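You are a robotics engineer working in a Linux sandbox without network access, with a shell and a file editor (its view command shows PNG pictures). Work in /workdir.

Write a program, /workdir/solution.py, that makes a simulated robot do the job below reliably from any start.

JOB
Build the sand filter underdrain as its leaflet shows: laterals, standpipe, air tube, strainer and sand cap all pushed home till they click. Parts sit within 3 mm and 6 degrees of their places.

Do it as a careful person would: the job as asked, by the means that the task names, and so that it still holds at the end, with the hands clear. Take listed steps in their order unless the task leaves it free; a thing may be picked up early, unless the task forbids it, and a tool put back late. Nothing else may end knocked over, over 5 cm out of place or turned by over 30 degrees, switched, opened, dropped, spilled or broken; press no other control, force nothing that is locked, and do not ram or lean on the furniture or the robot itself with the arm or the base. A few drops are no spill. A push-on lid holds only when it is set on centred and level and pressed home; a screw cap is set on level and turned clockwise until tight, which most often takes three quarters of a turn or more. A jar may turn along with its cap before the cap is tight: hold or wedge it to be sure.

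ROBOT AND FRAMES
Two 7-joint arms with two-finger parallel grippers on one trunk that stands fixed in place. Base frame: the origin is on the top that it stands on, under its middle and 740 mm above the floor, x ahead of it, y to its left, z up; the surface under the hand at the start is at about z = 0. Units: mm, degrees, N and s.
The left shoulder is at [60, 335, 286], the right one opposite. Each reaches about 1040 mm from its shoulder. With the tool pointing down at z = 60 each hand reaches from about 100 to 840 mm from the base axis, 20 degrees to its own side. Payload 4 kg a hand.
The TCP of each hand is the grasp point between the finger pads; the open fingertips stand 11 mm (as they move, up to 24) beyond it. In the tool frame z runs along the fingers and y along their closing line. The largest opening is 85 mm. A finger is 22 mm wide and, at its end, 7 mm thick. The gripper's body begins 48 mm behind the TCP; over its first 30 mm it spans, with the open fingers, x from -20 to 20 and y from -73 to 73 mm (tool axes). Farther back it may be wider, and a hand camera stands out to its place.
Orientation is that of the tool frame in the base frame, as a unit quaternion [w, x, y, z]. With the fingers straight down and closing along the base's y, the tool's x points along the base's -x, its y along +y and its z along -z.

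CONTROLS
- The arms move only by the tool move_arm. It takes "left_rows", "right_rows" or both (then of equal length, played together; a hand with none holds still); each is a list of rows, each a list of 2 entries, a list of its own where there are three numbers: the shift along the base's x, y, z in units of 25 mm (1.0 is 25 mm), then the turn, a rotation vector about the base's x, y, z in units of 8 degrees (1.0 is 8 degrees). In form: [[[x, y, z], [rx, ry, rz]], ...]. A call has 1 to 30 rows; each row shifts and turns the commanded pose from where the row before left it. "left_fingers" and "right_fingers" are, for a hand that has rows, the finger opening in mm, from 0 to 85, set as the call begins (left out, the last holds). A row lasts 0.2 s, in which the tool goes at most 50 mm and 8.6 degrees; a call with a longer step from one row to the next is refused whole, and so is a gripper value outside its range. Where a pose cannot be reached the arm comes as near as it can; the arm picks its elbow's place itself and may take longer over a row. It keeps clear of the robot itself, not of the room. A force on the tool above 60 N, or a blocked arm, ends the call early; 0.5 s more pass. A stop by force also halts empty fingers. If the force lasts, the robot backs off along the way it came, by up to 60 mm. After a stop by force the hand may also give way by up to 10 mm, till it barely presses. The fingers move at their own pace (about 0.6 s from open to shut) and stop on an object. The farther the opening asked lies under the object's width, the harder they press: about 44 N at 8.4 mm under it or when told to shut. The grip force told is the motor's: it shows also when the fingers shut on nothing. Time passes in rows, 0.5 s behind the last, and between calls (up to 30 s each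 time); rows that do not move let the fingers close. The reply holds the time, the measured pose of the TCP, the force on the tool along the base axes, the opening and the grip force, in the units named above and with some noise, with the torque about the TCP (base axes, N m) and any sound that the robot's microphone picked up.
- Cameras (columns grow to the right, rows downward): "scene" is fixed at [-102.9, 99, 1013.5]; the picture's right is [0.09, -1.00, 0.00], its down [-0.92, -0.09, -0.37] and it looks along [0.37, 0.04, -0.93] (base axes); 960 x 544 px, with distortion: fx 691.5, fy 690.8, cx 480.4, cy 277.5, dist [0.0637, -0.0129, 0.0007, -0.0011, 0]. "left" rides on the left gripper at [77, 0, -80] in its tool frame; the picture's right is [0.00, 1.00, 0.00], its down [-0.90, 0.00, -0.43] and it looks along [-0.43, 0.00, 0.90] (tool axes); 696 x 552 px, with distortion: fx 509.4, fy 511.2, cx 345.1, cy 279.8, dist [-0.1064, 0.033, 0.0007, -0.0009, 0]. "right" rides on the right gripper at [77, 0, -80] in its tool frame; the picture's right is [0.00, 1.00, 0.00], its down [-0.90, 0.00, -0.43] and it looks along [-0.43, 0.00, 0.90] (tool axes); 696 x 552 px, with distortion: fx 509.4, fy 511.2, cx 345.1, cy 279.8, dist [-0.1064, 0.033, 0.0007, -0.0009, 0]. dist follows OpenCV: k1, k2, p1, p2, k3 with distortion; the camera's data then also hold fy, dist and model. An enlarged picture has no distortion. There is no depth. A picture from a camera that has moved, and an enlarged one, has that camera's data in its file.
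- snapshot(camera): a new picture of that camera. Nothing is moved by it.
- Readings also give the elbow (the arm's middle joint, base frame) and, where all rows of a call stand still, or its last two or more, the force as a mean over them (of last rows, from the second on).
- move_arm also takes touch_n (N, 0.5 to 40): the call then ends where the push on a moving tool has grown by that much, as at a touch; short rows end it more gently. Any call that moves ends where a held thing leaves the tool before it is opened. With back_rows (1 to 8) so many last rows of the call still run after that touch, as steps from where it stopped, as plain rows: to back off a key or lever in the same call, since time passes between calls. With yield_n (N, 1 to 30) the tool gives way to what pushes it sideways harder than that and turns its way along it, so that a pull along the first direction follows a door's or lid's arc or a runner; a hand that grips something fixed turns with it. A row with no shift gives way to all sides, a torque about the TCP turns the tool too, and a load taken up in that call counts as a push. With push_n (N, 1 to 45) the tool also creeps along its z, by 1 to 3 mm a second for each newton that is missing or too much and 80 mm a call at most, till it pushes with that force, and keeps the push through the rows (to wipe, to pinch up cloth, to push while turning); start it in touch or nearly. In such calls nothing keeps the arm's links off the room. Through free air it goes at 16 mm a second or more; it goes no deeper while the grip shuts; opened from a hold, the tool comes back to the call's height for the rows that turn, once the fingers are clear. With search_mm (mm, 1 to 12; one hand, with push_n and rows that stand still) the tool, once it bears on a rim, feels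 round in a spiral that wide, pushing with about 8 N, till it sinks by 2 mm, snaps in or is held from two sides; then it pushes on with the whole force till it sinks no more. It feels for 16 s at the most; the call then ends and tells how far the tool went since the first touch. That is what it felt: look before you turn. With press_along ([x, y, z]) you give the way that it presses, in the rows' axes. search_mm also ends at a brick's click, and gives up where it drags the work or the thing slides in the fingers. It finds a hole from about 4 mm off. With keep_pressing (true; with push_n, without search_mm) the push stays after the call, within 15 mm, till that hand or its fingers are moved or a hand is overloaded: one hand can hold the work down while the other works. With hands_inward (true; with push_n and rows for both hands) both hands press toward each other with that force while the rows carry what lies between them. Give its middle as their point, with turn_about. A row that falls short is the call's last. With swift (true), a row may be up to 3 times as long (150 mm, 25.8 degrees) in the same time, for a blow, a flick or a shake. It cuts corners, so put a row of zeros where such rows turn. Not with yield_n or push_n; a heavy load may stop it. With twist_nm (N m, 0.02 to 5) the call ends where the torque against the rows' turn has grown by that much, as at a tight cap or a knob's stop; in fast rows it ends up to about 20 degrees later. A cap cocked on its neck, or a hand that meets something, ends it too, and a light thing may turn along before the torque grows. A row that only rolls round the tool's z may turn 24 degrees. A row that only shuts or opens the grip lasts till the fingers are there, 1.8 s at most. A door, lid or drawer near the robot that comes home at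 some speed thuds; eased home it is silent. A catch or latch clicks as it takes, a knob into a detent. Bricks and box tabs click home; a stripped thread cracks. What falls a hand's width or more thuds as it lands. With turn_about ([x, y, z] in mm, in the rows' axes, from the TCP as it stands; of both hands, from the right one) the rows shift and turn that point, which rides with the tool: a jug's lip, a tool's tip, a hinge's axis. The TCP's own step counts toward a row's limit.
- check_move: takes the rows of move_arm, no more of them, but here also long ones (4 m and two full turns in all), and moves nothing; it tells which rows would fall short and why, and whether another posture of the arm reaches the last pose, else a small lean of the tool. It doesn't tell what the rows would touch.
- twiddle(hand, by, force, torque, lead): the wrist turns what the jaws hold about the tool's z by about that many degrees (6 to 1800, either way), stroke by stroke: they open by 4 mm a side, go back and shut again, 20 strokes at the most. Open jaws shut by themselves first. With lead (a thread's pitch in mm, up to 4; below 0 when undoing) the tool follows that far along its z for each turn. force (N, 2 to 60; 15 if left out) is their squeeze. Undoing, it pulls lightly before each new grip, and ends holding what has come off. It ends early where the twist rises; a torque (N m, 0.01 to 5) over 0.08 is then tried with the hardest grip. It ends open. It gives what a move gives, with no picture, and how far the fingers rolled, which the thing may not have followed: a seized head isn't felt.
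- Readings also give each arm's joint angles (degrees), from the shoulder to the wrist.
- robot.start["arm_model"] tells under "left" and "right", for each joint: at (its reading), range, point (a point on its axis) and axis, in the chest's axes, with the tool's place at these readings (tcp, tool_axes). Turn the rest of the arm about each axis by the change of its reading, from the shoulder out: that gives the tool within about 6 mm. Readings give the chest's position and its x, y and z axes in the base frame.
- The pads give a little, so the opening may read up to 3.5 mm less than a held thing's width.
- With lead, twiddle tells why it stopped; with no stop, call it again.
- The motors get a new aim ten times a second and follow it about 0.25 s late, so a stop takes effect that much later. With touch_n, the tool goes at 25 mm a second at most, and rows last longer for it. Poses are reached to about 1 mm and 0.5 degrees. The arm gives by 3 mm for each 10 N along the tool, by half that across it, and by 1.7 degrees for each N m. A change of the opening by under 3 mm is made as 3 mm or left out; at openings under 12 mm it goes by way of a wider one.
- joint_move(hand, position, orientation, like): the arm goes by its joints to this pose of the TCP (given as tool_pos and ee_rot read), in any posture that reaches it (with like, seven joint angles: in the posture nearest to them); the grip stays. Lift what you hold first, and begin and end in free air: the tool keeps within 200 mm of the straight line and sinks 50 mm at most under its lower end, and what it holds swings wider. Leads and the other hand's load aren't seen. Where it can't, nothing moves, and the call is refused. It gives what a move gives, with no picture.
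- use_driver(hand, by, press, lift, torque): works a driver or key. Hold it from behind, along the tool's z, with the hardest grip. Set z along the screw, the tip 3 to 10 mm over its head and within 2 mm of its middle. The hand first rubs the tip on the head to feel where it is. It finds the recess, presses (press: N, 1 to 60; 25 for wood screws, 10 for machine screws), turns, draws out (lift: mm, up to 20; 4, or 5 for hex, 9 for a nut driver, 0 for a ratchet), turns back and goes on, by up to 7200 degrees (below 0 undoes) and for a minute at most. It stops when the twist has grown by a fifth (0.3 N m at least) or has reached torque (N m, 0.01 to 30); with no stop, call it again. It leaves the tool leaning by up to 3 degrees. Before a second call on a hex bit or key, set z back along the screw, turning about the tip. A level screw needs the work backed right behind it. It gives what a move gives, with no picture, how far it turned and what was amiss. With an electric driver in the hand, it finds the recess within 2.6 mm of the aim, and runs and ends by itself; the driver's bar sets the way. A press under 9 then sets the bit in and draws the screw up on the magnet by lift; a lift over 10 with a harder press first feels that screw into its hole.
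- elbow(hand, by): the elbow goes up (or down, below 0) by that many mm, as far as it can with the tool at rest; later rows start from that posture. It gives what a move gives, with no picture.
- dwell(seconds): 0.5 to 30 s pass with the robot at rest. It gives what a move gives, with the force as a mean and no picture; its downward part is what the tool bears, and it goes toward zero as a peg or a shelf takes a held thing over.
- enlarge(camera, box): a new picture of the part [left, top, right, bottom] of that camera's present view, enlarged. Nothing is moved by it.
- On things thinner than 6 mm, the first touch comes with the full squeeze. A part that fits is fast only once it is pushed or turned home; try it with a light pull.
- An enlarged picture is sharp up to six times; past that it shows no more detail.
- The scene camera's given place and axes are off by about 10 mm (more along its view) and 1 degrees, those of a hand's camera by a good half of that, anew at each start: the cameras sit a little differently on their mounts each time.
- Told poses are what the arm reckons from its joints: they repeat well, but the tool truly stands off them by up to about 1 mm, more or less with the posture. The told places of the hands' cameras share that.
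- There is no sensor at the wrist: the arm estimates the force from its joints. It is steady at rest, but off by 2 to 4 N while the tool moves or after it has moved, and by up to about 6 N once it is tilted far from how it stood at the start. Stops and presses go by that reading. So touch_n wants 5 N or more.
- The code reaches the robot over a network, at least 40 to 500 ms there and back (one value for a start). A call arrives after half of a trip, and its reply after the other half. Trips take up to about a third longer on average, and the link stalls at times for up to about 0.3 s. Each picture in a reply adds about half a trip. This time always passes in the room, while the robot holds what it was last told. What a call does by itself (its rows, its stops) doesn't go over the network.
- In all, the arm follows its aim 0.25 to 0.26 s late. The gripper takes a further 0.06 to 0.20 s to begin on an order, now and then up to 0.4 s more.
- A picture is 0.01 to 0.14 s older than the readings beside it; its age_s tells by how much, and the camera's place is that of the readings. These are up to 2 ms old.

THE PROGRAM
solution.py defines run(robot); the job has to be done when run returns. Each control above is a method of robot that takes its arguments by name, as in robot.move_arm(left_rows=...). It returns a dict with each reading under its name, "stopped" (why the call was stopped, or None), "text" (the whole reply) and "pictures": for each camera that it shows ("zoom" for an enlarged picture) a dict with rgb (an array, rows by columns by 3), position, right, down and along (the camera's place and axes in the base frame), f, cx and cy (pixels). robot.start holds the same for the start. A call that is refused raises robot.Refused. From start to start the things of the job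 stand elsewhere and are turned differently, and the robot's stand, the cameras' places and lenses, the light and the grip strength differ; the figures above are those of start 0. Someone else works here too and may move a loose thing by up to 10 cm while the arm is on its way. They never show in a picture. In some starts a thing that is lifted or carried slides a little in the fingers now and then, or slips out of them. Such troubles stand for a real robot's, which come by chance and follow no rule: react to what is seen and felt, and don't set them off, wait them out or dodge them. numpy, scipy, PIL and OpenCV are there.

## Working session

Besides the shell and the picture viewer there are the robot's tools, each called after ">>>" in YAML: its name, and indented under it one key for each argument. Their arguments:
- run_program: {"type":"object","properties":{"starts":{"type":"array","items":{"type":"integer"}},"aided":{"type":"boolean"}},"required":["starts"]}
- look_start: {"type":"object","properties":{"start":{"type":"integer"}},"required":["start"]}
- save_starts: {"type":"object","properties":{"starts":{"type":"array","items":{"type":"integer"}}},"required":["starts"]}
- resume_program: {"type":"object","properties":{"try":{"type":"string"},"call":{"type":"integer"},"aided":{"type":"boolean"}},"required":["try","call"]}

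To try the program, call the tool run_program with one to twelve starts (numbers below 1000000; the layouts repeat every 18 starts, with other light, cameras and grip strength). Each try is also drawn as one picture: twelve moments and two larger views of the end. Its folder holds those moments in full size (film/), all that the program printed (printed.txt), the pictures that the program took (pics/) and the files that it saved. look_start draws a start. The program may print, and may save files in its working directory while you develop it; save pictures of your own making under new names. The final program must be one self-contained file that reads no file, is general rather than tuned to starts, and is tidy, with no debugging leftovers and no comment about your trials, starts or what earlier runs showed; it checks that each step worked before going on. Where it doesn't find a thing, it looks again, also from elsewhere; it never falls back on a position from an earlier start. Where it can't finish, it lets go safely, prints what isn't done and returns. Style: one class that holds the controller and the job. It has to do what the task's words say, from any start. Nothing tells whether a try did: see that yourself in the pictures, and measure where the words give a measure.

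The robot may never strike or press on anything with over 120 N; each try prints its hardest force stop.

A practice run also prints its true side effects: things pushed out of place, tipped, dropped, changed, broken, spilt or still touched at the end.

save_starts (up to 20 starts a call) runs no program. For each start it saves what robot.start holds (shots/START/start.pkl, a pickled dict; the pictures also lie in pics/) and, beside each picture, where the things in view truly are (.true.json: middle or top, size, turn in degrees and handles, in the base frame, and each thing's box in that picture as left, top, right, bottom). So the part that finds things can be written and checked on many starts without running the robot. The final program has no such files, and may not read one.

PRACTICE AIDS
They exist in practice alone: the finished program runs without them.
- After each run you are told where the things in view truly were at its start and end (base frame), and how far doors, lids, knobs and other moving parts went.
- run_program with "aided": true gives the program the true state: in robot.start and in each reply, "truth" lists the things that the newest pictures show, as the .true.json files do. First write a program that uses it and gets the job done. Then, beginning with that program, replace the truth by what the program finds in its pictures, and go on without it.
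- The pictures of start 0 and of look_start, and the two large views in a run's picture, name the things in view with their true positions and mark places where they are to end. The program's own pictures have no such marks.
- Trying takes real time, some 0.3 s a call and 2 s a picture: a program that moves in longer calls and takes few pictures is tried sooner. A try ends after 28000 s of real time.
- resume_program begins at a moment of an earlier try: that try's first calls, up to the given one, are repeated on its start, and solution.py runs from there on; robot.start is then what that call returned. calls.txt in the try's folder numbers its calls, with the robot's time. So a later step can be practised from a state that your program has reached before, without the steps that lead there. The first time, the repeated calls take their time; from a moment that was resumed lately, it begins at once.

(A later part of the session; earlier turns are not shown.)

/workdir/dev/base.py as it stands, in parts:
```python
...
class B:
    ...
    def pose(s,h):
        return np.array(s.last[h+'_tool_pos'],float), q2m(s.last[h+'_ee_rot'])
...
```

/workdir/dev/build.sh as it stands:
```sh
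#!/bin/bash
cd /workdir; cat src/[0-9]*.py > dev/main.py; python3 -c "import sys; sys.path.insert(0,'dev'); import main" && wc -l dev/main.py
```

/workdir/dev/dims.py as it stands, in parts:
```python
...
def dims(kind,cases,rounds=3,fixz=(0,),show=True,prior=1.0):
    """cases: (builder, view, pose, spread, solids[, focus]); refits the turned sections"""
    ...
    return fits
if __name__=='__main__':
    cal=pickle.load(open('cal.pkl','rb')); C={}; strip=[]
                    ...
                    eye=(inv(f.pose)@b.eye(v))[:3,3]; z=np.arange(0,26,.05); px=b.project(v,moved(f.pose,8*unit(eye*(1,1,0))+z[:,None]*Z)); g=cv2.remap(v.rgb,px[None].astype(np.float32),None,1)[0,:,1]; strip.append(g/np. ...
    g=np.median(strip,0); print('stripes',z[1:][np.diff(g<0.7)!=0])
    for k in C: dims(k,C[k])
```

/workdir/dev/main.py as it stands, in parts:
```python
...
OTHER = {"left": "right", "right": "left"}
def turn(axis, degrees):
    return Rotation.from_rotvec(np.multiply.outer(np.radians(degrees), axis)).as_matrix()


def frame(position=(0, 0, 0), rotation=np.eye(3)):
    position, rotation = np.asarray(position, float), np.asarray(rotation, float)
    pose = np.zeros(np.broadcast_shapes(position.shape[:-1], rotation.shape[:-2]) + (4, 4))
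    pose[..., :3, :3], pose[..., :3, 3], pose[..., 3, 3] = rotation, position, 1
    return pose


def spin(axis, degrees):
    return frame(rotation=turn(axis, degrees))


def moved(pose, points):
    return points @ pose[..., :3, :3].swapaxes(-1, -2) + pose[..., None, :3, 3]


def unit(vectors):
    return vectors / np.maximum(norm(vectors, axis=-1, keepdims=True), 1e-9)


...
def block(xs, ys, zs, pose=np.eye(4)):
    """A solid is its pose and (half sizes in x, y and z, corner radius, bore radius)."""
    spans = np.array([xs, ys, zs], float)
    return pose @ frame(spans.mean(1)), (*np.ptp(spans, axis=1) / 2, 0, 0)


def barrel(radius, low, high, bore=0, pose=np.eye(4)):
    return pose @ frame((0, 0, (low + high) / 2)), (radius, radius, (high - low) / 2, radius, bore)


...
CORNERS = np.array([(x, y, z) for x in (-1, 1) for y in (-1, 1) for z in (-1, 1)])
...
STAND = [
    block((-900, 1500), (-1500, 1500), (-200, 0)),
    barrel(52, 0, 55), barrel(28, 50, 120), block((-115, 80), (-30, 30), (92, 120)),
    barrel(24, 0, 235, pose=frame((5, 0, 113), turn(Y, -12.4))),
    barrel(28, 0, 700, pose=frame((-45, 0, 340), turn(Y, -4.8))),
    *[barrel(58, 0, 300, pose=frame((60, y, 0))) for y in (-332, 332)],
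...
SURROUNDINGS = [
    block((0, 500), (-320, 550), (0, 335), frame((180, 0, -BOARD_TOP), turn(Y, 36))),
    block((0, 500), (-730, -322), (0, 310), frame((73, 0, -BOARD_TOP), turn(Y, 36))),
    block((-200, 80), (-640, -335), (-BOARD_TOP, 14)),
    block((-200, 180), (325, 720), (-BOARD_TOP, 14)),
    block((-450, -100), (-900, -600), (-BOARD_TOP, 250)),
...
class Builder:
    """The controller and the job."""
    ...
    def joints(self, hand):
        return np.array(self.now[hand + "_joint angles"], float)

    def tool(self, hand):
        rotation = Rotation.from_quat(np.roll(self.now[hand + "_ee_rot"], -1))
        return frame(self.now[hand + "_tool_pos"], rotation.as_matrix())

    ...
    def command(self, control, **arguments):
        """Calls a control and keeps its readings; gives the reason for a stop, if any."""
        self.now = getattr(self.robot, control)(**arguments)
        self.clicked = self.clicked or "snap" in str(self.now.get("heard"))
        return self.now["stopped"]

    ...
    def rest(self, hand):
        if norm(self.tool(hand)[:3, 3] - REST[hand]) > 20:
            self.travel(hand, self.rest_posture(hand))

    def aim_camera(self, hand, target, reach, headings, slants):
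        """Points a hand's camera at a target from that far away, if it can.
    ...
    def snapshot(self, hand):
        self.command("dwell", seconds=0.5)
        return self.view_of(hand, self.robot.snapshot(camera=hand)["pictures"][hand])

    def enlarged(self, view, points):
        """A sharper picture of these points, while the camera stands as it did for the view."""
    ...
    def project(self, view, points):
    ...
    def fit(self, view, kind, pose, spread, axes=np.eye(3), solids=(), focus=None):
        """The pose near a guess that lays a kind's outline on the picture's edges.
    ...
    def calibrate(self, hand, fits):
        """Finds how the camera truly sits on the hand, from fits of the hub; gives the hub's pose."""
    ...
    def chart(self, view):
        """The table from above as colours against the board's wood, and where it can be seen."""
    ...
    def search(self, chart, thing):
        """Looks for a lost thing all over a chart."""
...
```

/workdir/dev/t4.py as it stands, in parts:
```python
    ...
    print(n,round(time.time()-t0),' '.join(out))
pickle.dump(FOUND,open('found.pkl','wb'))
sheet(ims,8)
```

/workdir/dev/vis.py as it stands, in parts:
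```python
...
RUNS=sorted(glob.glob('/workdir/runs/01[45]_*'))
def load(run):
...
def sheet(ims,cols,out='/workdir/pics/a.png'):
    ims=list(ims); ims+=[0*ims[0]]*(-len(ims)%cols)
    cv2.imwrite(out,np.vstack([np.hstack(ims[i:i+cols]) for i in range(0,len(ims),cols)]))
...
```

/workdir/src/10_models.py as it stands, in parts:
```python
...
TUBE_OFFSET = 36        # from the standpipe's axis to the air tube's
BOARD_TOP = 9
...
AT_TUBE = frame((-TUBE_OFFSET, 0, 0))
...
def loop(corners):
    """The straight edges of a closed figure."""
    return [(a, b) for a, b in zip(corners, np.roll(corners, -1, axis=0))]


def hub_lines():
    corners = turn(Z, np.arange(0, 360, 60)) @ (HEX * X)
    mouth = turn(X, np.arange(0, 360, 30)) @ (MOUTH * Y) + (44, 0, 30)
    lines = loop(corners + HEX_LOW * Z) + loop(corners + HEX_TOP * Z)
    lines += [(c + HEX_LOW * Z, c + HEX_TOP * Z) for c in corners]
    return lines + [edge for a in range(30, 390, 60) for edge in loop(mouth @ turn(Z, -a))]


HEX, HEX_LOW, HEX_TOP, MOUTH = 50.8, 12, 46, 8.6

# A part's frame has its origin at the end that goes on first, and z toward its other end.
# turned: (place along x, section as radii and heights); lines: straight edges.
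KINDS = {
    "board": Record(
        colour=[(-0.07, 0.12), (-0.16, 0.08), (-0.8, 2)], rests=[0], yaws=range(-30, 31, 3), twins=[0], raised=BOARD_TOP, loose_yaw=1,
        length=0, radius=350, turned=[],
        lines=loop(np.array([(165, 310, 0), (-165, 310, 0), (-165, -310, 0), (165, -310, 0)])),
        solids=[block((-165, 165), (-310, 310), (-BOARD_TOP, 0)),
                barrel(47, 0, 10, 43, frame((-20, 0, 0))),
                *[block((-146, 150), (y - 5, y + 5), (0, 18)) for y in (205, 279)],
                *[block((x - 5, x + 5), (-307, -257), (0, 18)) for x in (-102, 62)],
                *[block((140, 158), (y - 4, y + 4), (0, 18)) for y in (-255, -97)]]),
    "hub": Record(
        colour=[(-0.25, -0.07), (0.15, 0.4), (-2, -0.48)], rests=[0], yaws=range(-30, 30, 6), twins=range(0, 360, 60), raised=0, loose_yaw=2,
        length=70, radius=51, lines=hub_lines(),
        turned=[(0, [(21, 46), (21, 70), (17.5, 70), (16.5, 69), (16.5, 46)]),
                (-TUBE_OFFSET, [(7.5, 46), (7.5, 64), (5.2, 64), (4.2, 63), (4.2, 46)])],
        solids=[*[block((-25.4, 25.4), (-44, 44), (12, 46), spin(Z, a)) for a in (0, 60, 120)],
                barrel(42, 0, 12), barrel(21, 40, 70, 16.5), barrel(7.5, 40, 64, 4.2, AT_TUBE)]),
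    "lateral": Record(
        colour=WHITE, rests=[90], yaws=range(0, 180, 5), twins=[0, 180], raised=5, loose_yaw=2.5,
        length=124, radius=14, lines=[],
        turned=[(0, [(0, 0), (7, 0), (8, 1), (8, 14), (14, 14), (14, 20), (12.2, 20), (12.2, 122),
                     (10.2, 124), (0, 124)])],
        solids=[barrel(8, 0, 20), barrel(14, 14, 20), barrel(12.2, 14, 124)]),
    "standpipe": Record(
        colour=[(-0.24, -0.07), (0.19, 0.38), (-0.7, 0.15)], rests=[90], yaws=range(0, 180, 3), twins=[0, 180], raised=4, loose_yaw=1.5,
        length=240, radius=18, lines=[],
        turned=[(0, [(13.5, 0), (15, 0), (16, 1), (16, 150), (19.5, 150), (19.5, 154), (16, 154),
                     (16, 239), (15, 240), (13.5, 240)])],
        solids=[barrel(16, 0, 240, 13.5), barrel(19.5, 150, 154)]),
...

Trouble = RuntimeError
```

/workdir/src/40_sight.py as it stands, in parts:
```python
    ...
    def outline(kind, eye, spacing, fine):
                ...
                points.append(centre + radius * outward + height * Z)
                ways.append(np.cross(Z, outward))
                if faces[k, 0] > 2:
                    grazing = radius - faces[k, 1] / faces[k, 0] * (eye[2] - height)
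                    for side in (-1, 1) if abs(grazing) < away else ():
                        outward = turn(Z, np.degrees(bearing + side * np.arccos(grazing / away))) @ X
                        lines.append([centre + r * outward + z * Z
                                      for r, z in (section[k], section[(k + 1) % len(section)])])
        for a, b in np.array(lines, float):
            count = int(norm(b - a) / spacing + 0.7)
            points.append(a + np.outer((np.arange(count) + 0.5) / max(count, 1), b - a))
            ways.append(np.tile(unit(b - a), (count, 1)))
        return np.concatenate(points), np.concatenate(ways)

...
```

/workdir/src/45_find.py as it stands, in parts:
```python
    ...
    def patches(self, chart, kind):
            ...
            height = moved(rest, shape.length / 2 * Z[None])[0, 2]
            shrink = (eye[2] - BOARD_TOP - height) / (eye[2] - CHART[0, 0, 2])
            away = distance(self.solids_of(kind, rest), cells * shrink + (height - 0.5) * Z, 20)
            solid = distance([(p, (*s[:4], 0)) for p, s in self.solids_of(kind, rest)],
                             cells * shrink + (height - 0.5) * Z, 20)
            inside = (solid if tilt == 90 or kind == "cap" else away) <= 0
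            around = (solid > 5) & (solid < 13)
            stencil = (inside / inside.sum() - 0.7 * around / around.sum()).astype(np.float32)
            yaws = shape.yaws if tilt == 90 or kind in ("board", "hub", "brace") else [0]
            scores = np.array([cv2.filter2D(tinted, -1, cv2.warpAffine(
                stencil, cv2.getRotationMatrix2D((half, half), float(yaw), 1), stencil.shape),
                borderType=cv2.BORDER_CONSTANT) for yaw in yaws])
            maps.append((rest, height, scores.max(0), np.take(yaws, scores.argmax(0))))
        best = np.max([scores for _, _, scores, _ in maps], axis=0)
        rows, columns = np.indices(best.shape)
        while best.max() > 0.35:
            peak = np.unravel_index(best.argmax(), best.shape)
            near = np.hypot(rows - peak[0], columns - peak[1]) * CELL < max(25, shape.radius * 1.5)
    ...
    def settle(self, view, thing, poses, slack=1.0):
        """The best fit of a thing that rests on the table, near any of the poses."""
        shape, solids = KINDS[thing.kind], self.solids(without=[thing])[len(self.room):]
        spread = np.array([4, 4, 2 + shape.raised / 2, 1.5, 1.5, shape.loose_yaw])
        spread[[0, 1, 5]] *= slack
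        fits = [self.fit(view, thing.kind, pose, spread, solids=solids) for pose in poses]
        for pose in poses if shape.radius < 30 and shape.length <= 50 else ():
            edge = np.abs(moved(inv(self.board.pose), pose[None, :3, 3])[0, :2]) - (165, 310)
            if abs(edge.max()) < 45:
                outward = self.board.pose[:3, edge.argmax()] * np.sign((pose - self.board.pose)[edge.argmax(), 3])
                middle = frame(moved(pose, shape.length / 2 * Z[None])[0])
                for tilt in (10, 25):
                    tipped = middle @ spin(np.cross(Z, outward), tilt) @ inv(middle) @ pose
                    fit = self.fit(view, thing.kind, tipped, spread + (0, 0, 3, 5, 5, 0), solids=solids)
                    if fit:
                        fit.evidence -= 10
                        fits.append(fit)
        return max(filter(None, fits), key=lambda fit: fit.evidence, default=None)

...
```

```bash
cd /workdir; cat > solution.py <<'E'
import sys, time, pickle
sys.path.insert(0,'/workdir/dev')
from main import *
def run(robot):
    b=Builder(robot); log=[]
    SL=[(a,c) for a in (0,-10,10,-20,20) for c in (0,-10,10,-20,20)]
    def snap(h,tag,pts=None):
        if pts is None: b.command('dwell',seconds=0.5)
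        keep=[]; vo=b.view_of
        b.view_of=lambda h,p:(keep.append(p),vo(h,p))[1]
        v=b.snapshot(h) if pts is None else b.enlarged(log[-1]['v'],pts)
        b.view_of=vo
        log.append(dict(tag=tag,hand=h,pic=keep[0],tool=b.tool(h),width=b.now[h+'_width'],truth=robot.start['truth'],q={k:b.joints(k) for k in OTHER},v=v if pts is None else log[-1]['v']))
        return v
    h='right'; b.rest('left')
    b.aim_camera(h,np.array([270,85,0]),560,(0,),SL); v=snap(h,'over')
    b.room=list(STAND); ch=b.chart(v); b.search(ch,b.board); b.room=STAND+[(b.board.pose@p,z) for p,z in SURROUNDINGS]; b.search(ch,b.hub)
    fits=[b.fit(v,'hub',b.hub.pose,(7,7,10,1,1,2))]; H=b.hub.pose[:3,3]
    for head,sl,d,off in ((70,(-20,0),200,(40,-30,0)),(0,(0,30),190,(0,40,0)),(-70,(20,0),200,(-20,-40,0))):
        b.aim_camera(h,H+(0,0,45)+off,d,(head,head-15,head+15),np.array(SL)+sl); v=snap(h,'hub'); fits.append(b.fit(v,'hub',b.hub.pose,(7,7,10,1,1,2)))
    b.hub.pose=b.calibrate(h,fits); H=b.hub.pose[:3,3]
    for tag,P,sl,size,d in (('hubside',(0,0,40),(-60,0),60,260),('hubside',(0,0,40),(60,0),60,260),('lat0',(-4,195,18),(0,0),24,250),('lat1',(-4,295,18),(0,0),24,250),('pipe0',(-115,-282,22),(0,0),26,250),('pipec',(32,-282,22),(0,0),26,250),('pipe1',(115,-282,22),(0,20),26,250),('tube0',(169,-62,18),(0,0),12,250)):
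        if b.aim_camera(h,H+P,d,(0,45,-45,90,-90,135,-135),np.array(SL)/2+sl):
            snap(h,'x'); snap(h,tag,H+P+CORNERS*size*(0.75,0.75,0.3))
    for e in log: e.pop('v')
    pickle.dump(log,open('log.pkl','wb'))
E
```

```text
(no output)
```

>>> run_program:
  starts: [3]
  aided: true

```text
start 3: the program ran to its end; ended at 135 s after 75 calls; force stops 0; side effects: none; picture: runs/016_start3/film.png
truly, at the start (base frame, mm): tube brace middle [414.0, -52.0, 15.0], turned -17.0 degrees; diffuser basket middle [257.0, -147.0, 34.0], turned 69.0 degrees; slotted lateral middle [212.0, 302.0, 27.0], turned 0.0 degrees; slotted lateral middle [264.0, 302.0, 27.0], turned 0.0 degrees; slotted lateral middle [316.0, 302.0, 27.0], turned 0.0 degrees; slotted lateral middle [368.0, 302.0, 27.0], turned 0.0 degrees; slotted lateral middle [420.0, 302.0, 27.0], turned 0.0 degrees; slotted lateral middle [472.0, 302.0, 27.0], turned 0.0 degrees; grey standpipe middle [320.0, -222.0, 31.0], turned -90.0 degrees; air tube middle [489.0, -116.0, 27.0], turned 180.0 degrees; air strainer middle [184.0, 95.0, 17.0], turned -140.0 degrees; sand cap middle [232.0, -64.0, 18.0], turned 40.0 degrees; underdrain hub middle [320.0, 60.0, 44.0], turned -90.0 degrees; vacuum head leaflet middle [619.0, 390.0, 133.0], turned -90.0 degrees; underdrain board middle [340.0, 60.0, 14.0], turned -90.0 degrees; underdrain leaflet middle [619.0, -40.0, 133.0], turned -90.0 degrees
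truly, at the end (base frame, mm): tube brace middle [414.0, -52.0, 15.0], turned -17.0 degrees; diffuser basket middle [257.0, -147.0, 34.0], turned 69.0 degrees; slotted lateral middle [212.0, 302.0, 27.0], turned 0.0 degrees; slotted lateral middle [264.0, 302.0, 27.0], turned 0.0 degrees; slotted lateral middle [316.0, 302.0, 27.0], turned 0.0 degrees; slotted lateral middle [368.0, 302.0, 27.0], turned 0.0 degrees; slotted lateral middle [420.0, 302.0, 27.0], turned 0.0 degrees; slotted lateral middle [472.0, 302.0, 27.0], turned 0.0 degrees; grey standpipe middle [320.0, -222.0, 31.0], turned -90.0 degrees; air tube middle [489.0, -116.0, 27.0], turned 180.0 degrees; air strainer middle [184.0, 95.0, 17.0], turned -140.0 degrees; sand cap middle [232.0, -64.0, 18.0], turned 40.0 degrees; underdrain leaflet middle [619.0, -40.0, 133.0], turned -90.0 degrees; underdrain hub middle [320.0, 60.0, 44.0], turned -90.0 degrees; underdrain board middle [340.0, 60.0, 14.0], turned -90.0 degrees; orange swim shorts middle [360.0, 573.0, 9.0], its own corners (two of the hem, then the upper outer ends) [[422.0, 391.0, 4.0], [436.0, 411.0, 13.0], [514.0, 525.0, 2.0], [514.0, 514.0, 14.0]], the middle of its top edge [518.0, 704.0, 17.0], 33% lying open
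```

```bash
cd /workdir/dev; cat > t5.py <<'E'
from vis import *
def ortho(b,v,pose,z0,z1,R,size=470):
    eye=(inv(pose)@b.eye(v))[:3,3]; side=np.cross(Z,unit(eye*(1,1,0))); span=max(z1-z0,2*R)
    zz,rr=np.meshgrid(z0+np.arange(size)/size*span,(np.arange(size)/size-.5)*span)
    P=zz[...,None]*Z+rr[...,None]*side; im=cv2.remap(v.rgb,b.project(v,moved(pose,P.reshape(-1,3))).reshape(size,size,2).astype(np.float32),None,1)[:,:,::-1]
    im=(255*(im/im.max())**0.8).astype(np.uint8).copy()
    for z in range(int(np.ceil(z0/2))*2,int(z0+span),2):
        x=int((z-z0)/span*size); cv2.line(im,(x,0),(x,size if z%10==0 else 10),(255,0,0),1)
        if z%10==0: cv2.putText(im,str(z),(x+2,24),0,.45,(0,0,255))
    for r in range(-30,31,2):
        y=int((r/span+.5)*size); cv2.line(im,(0,y),(size if r%10==0 else 10,y),(255,0,0),1)
    return im
if __name__=='__main__':
    run=glob.glob('/workdir/runs/016*')[0]; n,b,log,tr=load(run); H=frame((320,60,9))
    vs=[e['view'] for e in log if e['tag'] in('over','hub')]
    for sp in ((7,7,10,1,1,2),(1.5,1.5,1.5,.5,.5,.5)): H=b.calibrate('right',[b.fit(v,'hub',H,sp) for v in vs])
    print(H); ims=[]; P=H[:3,3]
    L=frame(P+(-4,180,18),turn(X,-90)); S=frame(P+(-120,-282,22),turn(Y,90)); T=frame(P+(169,-60,18),turn(X,90))
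    for e in log:
        a={'hubside':(H,-5,85,55),'lat0':(L,-4,40,18),'lat1':(L,90,130,18),'pipe0':(S,-10,30,20),'pipec':(S,130,172,21),'tube0':(T,-4,12,8)}.get(e['tag'])
        if a: ims.append(ortho(b,e['view'],*a))
    cal=pickle.load(open('cal.pkl','rb')); F=pickle.load(open('found.pkl','rb')); run=[r for r in RUNS if r.endswith('t14')][0]
    n,b,log,tr=load(run); b.arms['right'].correction=cal[run]['right']; pose=dict(F[run])['basket']; v=[e['view'] for e in log if e['tag']=='zoom basket'][0]
    ims.append(ortho(b,v,frame((67,101,25))@frame(rotation=pose[:3,:3])@frame(-25*Z),-8,58,30))
    sheet(ims,4)
E
python3 t5.py
```

```text
[[  1.     0.    -0.   319.36]
 [ -0.     1.    -0.    59.67]
 [  0.     0.     1.     8.94]
 [  0.     0.     0.     1.  ]]
```

View /workdir/pics/a.png

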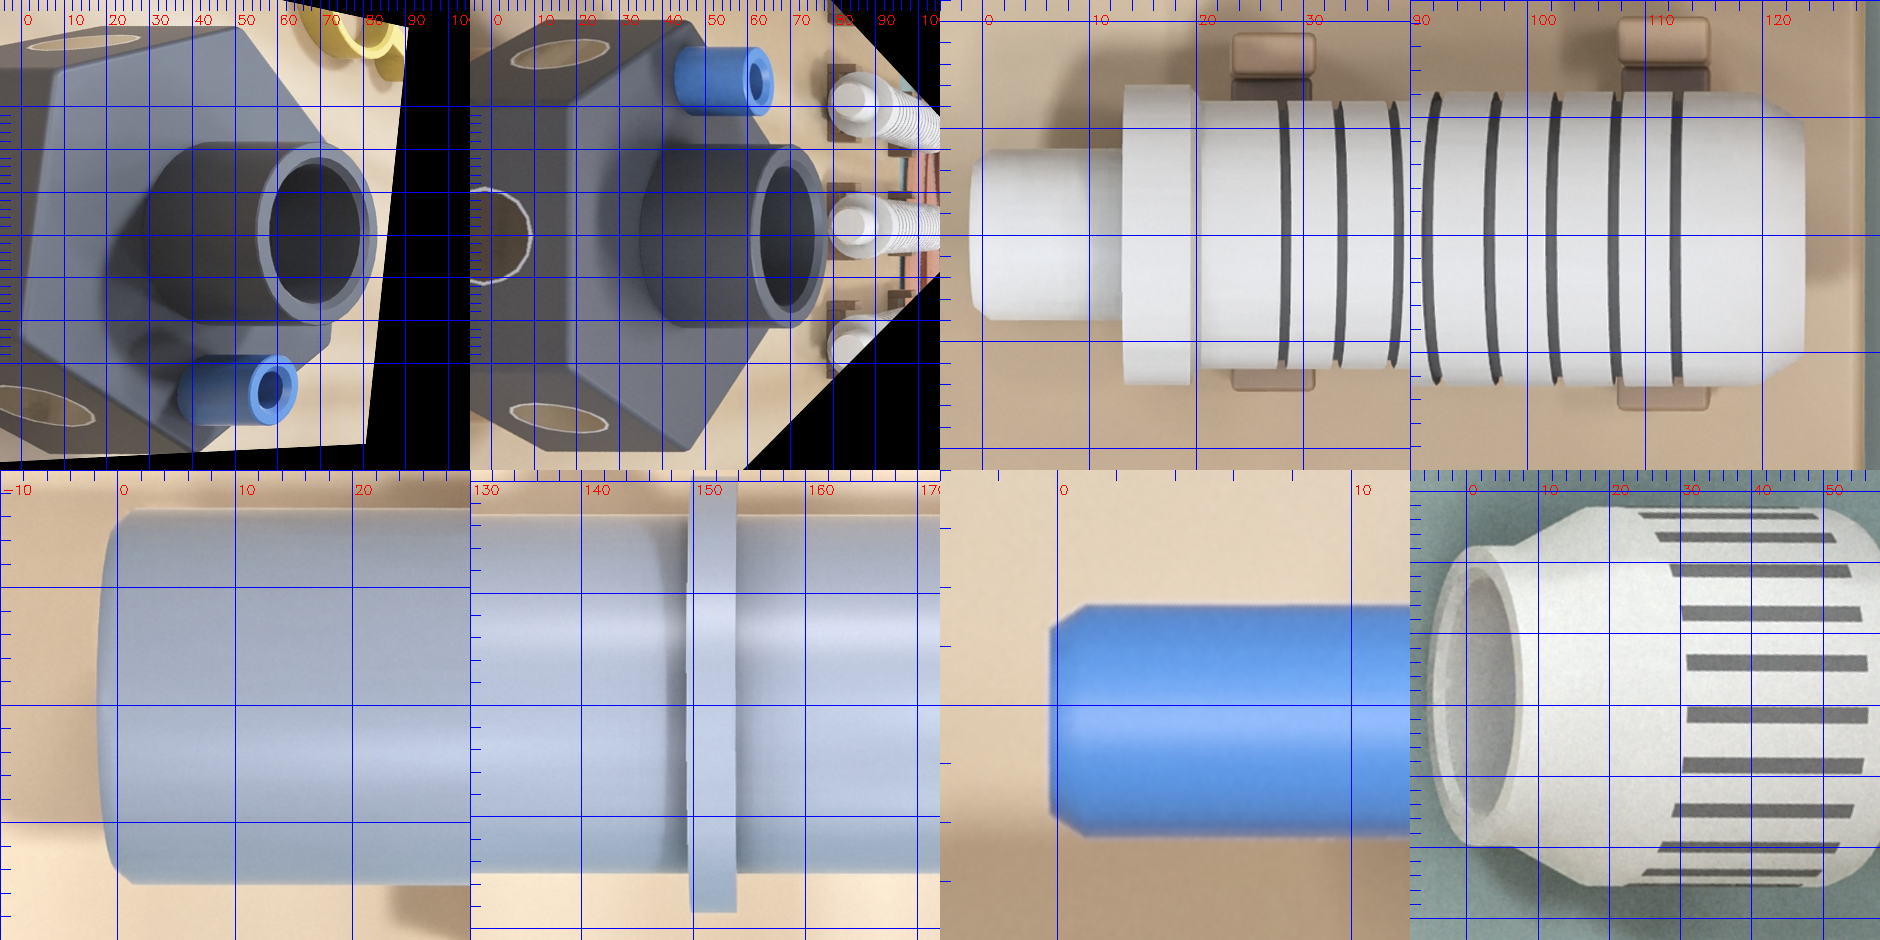

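```bash
cd /workdir/src
python3 - <<'E'
s=open('10_models.py').read()
i=s.index('def hub_lines'); j=s.index('Trouble = ')
s=s[:i]+'''def hub_lines():
    corners = turn(Z, np.arange(0, 360, 60)) @ (50.6 * X)
    mouth = turn(X, np.arange(0, 360, 30)) @ (MOUTH * Y) + (44, 0, 30)
    lines = loop(corners + HEX_LOW * Z) + loop(corners + HEX_TOP * Z)
    return lines + [edge for a in range(30, 390, 60) for edge in loop(mouth @ turn(Z, -a))]


HEX_LOW, HEX_TOP, MOUTH = 12, 46.8, 8.8


def kind(length, radius, colour, solids, turned=(), lines=(), stripes=(), rests=(0,), twins=(0,),
         raised=0):
    """A kind of part. Its origin is at the end that goes on first; z points to its other end.

    colour: ranges of log red/green, log blue/green and log green, against the board's wood.
    turned: round bodies as (place along x, corners of the section as radius and height).
    lines: straight edges. stripes: (radius, height) of the edges of marks round it.
    rests: the tilts in which it can rest. twins: turns in which it looks much the same.
    raised: how far above the table it may lie.
    """
    return Record(**locals())


KINDS = {
    "board": kind(
        0, 350, [(-0.07, 0.12), (-0.16, 0.08), (-0.8, 2)], raised=BOARD_TOP,
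        lines=loop(np.array([(165, 310, 0), (-165, 310, 0), (-165, -310, 0), (165, -310, 0)])),
        solids=[block((-165, 165), (-310, 310), (-BOARD_TOP, 0)),
                barrel(47, 0, 10, 43, frame((-20, 0, 0))),
                *[block((-146, 150), (y - 4.5, y + 4.5), (0, 18)) for y in (207.5, 292)],
                *[block((x - 5, x + 5), (-307, -257), (0, 18)) for x in (-102, 62)],
                *[block((140, 158), (y - 4, y + 4), (0, 18)) for y in (-255, -97)]]),
    "hub": kind(
        70, 51, [(-0.25, -0.07), (0.15, 0.4), (-2, -0.48)], twins=range(0, 360, 60),
        lines=hub_lines(),
        turned=[(0, [(21.4, 47), (21.4, 70), (17.9, 70), (16.4, 68.5), (16.4, 47)]),
                (-TUBE_OFFSET, [(8, 47), (8, 63), (5.5, 63), (4.2, 61.7), (4.2, 47)])],
        solids=[*[block((-25.4, 25.4), (-44, 44), (12, 47), spin(Z, a)) for a in (0, 60, 120)],
                barrel(42, 0, 20), barrel(21.4, 40, 70, 16.4), barrel(8, 40, 63, 4.2, AT_TUBE)]),
    "lateral": kind(
        124, 14, WHITE, rests=[90], twins=[0, 180], raised=4,
        turned=[(0, [(0, 0), (6.7, 0), (8, 1.3), (8, 14), (14, 14), (14, 20), (12.5, 20),
                     (12.5, 120), (9.5, 124), (0, 124)])],
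        solids=[barrel(8, 0, 20), barrel(14, 14, 20), barrel(12.5, 14, 124)]),
    "standpipe": kind(
        240, 18, [(-0.24, -0.07), (0.19, 0.38), (-0.7, 0.15)], rests=[90], twins=[0, 180], raised=4,
        turned=[(0, [(13.5, 0), (14.6, 0), (16, 1.4), (16, 150), (19.5, 150), (19.5, 154),
                     (16, 154), (16, 238.6), (14.6, 240), (13.5, 240)])],
        solids=[barrel(16, 0, 240, 13.5), barrel(19.5, 150, 154)]),
    "air tube": kind(
        232, 5, [(-2, -0.28), (0.42, 2), (-1, 1)], rests=[90], raised=12,
        turned=[(0, [(0, 0), (3.1, 0), (4, 1.2), (4, 230.8), (3.1, 232), (0, 232)])],
        solids=[barrel(4, 0, 232)]),
    "brace": kind(
        12, 20.5, [(-0.18, 0.2), (-2, -0.28), (-1.5, 1)],
        turned=[(0, [(17.8, 0), (20.5, 0), (20.5, 12), (17.8, 12), (16.6, 10.8), (16.6, 1.2)]),
                (-TUBE_OFFSET, [(6.1, 0), (8.5, 0), (8.5, 12), (6.1, 12), (4.6, 10.5), (4.6, 1.5)])],
        solids=[barrel(20.5, 0, 12, 16.6), barrel(8.5, 0, 12, 4.6, AT_TUBE),
                block((-30, -18), (-4, 4), (1, 11))]),
    "basket": kind(
        50, 26.5, WHITE, rests=[0, 90, 180], twins=range(0, 360, 45),
        turned=[(0, [(18.3, 0), (21, 0), (21, 6), (26.5, 16), (26.5, 49), (25.5, 50), (16.8, 50),
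                     (16.8, 1.5)])],
        solids=[barrel(21, 0, 50, 16.8), barrel(26.5, 13, 50, 16.8)]),
    "strainer": kind(
        26, 8, WHITE, rests=[90, 0, 180], twins=[0, 180],
        stripes=[(8, z + edge) for z in (12.5, 15.5, 18.5, 21.5) for edge in (-0.25, 0.25)],
        turned=[(0, [(4.2, 12), (4.2, 1.2), (5.6, 0), (8, 0), (8, 24.5), (6.4, 26), (0, 26), (0, 12)])],
        solids=[barrel(8, 0, 26, 4.2), barrel(8, 12, 26)]),
    "cap": kind(
        18, 20, [(0.24, 2), (0.04, 2), (-2, 1)], rests=[0, 180, 90], twins=[0, 180],
        turned=[(0, [(16.3, 14), (16.3, 1.3), (17.6, 0), (20, 0), (20, 16.5), (18.5, 18), (0, 18),
                     (0, 14)])],
        solids=[barrel(20, 0, 18, 16.3), barrel(20, 14, 18)]),
}

'''+s[j:]
s=s.replace("def kind(","def describe(").replace('": kind(','": describe(')
open('10_models.py','w').write(s)
s=open('40_sight.py').read()
s=s.replace('''        for a, b in np.array(lines, float):''','''        for radius, height in KINDS[kind].stripes if fine < 0.8 else ():
            outward = turn(Z, np.arange(0, 360, 115 * spacing / radius)) @ X
            outward = outward[outward @ unit(eye - height * Z) > 0.4]
            points.append(radius * outward + height * Z)
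            ways.append(np.cross(Z, outward))
        for a, b in np.array(lines, float):''')
open('40_sight.py','w').write(s)
s=open('45_find.py').read()
s=s.replace('''            yaws = shape.yaws if tilt == 90 or kind in ("board", "hub", "brace") else [0]
''','''            yaws = {"board": range(-30, 31, 3), "hub": range(-30, 30, 6), "brace": range(0, 360, 10)}.get(
                kind, np.arange(0, 180, min(15, 550 / max(shape.length, 1))) if tilt == 90 else [0])
''').replace("shape.loose_yaw","np.clip(300 / max(shape.length, 2 * shape.radius), 1, 10)")
open('45_find.py','w').write(s)
s=open('../dev/dims.py').read()
s=s.replace("    g=np.median(strip,0)","""    run=glob.glob('/workdir/runs/016*')[0]; n,b,log,tr=load(run); H=frame((320,60,9))
    vs=[e['view'] for e in log if e['tag'] in('over','hub')]
    for sp in ((7,7,10,1,1,2),(1.5,1.5,1.5,.5,.5,.5)): H=b.calibrate('right',[b.fit(v,'hub',H,sp) for v in vs])
    P=H[:3,3]; L=frame(P+(-4,180,18),turn(X,-90)); S=frame(P+(-120,-282,22),turn(Y,90)); T=frame(P+(169,-60,18),turn(X,90))
    for k in ('lateral','standpipe','air tube'): C[k]=[]
    for e in log:
        a={'hubside':('hub',H,None),'lat0':('lateral',L,(0,45)),'lat1':('lateral',L,(80,124)),'pipe0':('standpipe',S,(0,40)),'pipec':('standpipe',S,(120,180)),'pipe1':('standpipe',S,(200,240)),'tube0':('air tube',T,(0,30))}.get(e['tag'])
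        if a: C[a[0]]+=[(b,e['view'],a[1],(1,1,.3,.2,.2,.5),(),a[2])]*(10 if a[0]=='hub' else 2)
    g=np.median(strip,0)""")
s+='''    for name in ('HEX_LOW','HEX_TOP','MOUTH'):
        v0=getattr(M,name); o=[]
        for d in (-2,-1,-.5,-.25,0,.25,.5,1,2):
            setattr(M,name,v0+d); KINDS['hub'].lines=M.hub_lines(); o.append(np.mean([c[0].fit(c[1],'hub',c[2],c[3]).share for c in C['hub'][1:84:6]+C['hub'][84::10]]))
        setattr(M,name,v0); print(name,v0,np.array(o)*100)
'''
open('../dev/dims.py','w').write(s)
E
cd ..; dev/build.sh; cd dev; python3 t3.py >/dev/null; python3 dims.py
```

```text
872 dev/main.py
stripes [12.3 12.7 15.3 15.7 18.3 18.7 21.3 21.7]
lateral 4 share 0.74 r=6.74? r=8.02 r=9.65? r=12.51 r=14.01 z=1.36 z=14.03 z=20.13 z=120.08? z=123.94
standpipe 6 share 0.81 r=13.55 r=14.78 r=16.02 r=19.40 z=1.26 z=149.66? z=153.70? z=237.83? z=239.37?
air tube 2 share 0.88 r=2.97? r=3.94 z=0.93 z=230.80? z=232.00?
brace 26 share 0.84 r=16.54 r=17.74 r=20.43 z=1.43 z=10.83 z=12.00 r1=4.61 r1=6.15 r1=8.46 z1=1.78? z1=10.56? z1=11.87
basket 28 share 0.75 r=16.64 r=17.98 r=21.06 r=25.58 r=26.50 z=1.35 z=5.84? z=15.91 z=48.18 z=50.08
strainer 26 share 0.82 r=4.18 r=5.67 r=6.36? r=8.00 z=1.09 z=12.00? z=24.60 z=26.10?
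hub 104 share 0.78 r=16.37 r=17.89? r=21.48 z=47.01 z=69.25 z=70.27? r1=4.18 r1=5.46 r1=7.95 z1=46.98 z1=61.67 z1=62.77
cap 24 share 0.94 r=16.30? r=17.60? r=18.50? r=19.97 z=1.30? z=14.00? z=16.48 z=18.12?
HEX_LOW 12 [75.97 77.8  78.42 78.69 79.11 79.62 80.02 80.66 80.35]
HEX_TOP 46.8 [72.74 78.26 80.74 80.49 79.14 76.73 73.87 68.85 63.05]
MOUTH 8.8 [77.29 76.19 78.29 79.15 79.21 78.87 79.27 78.57 76.15]
```

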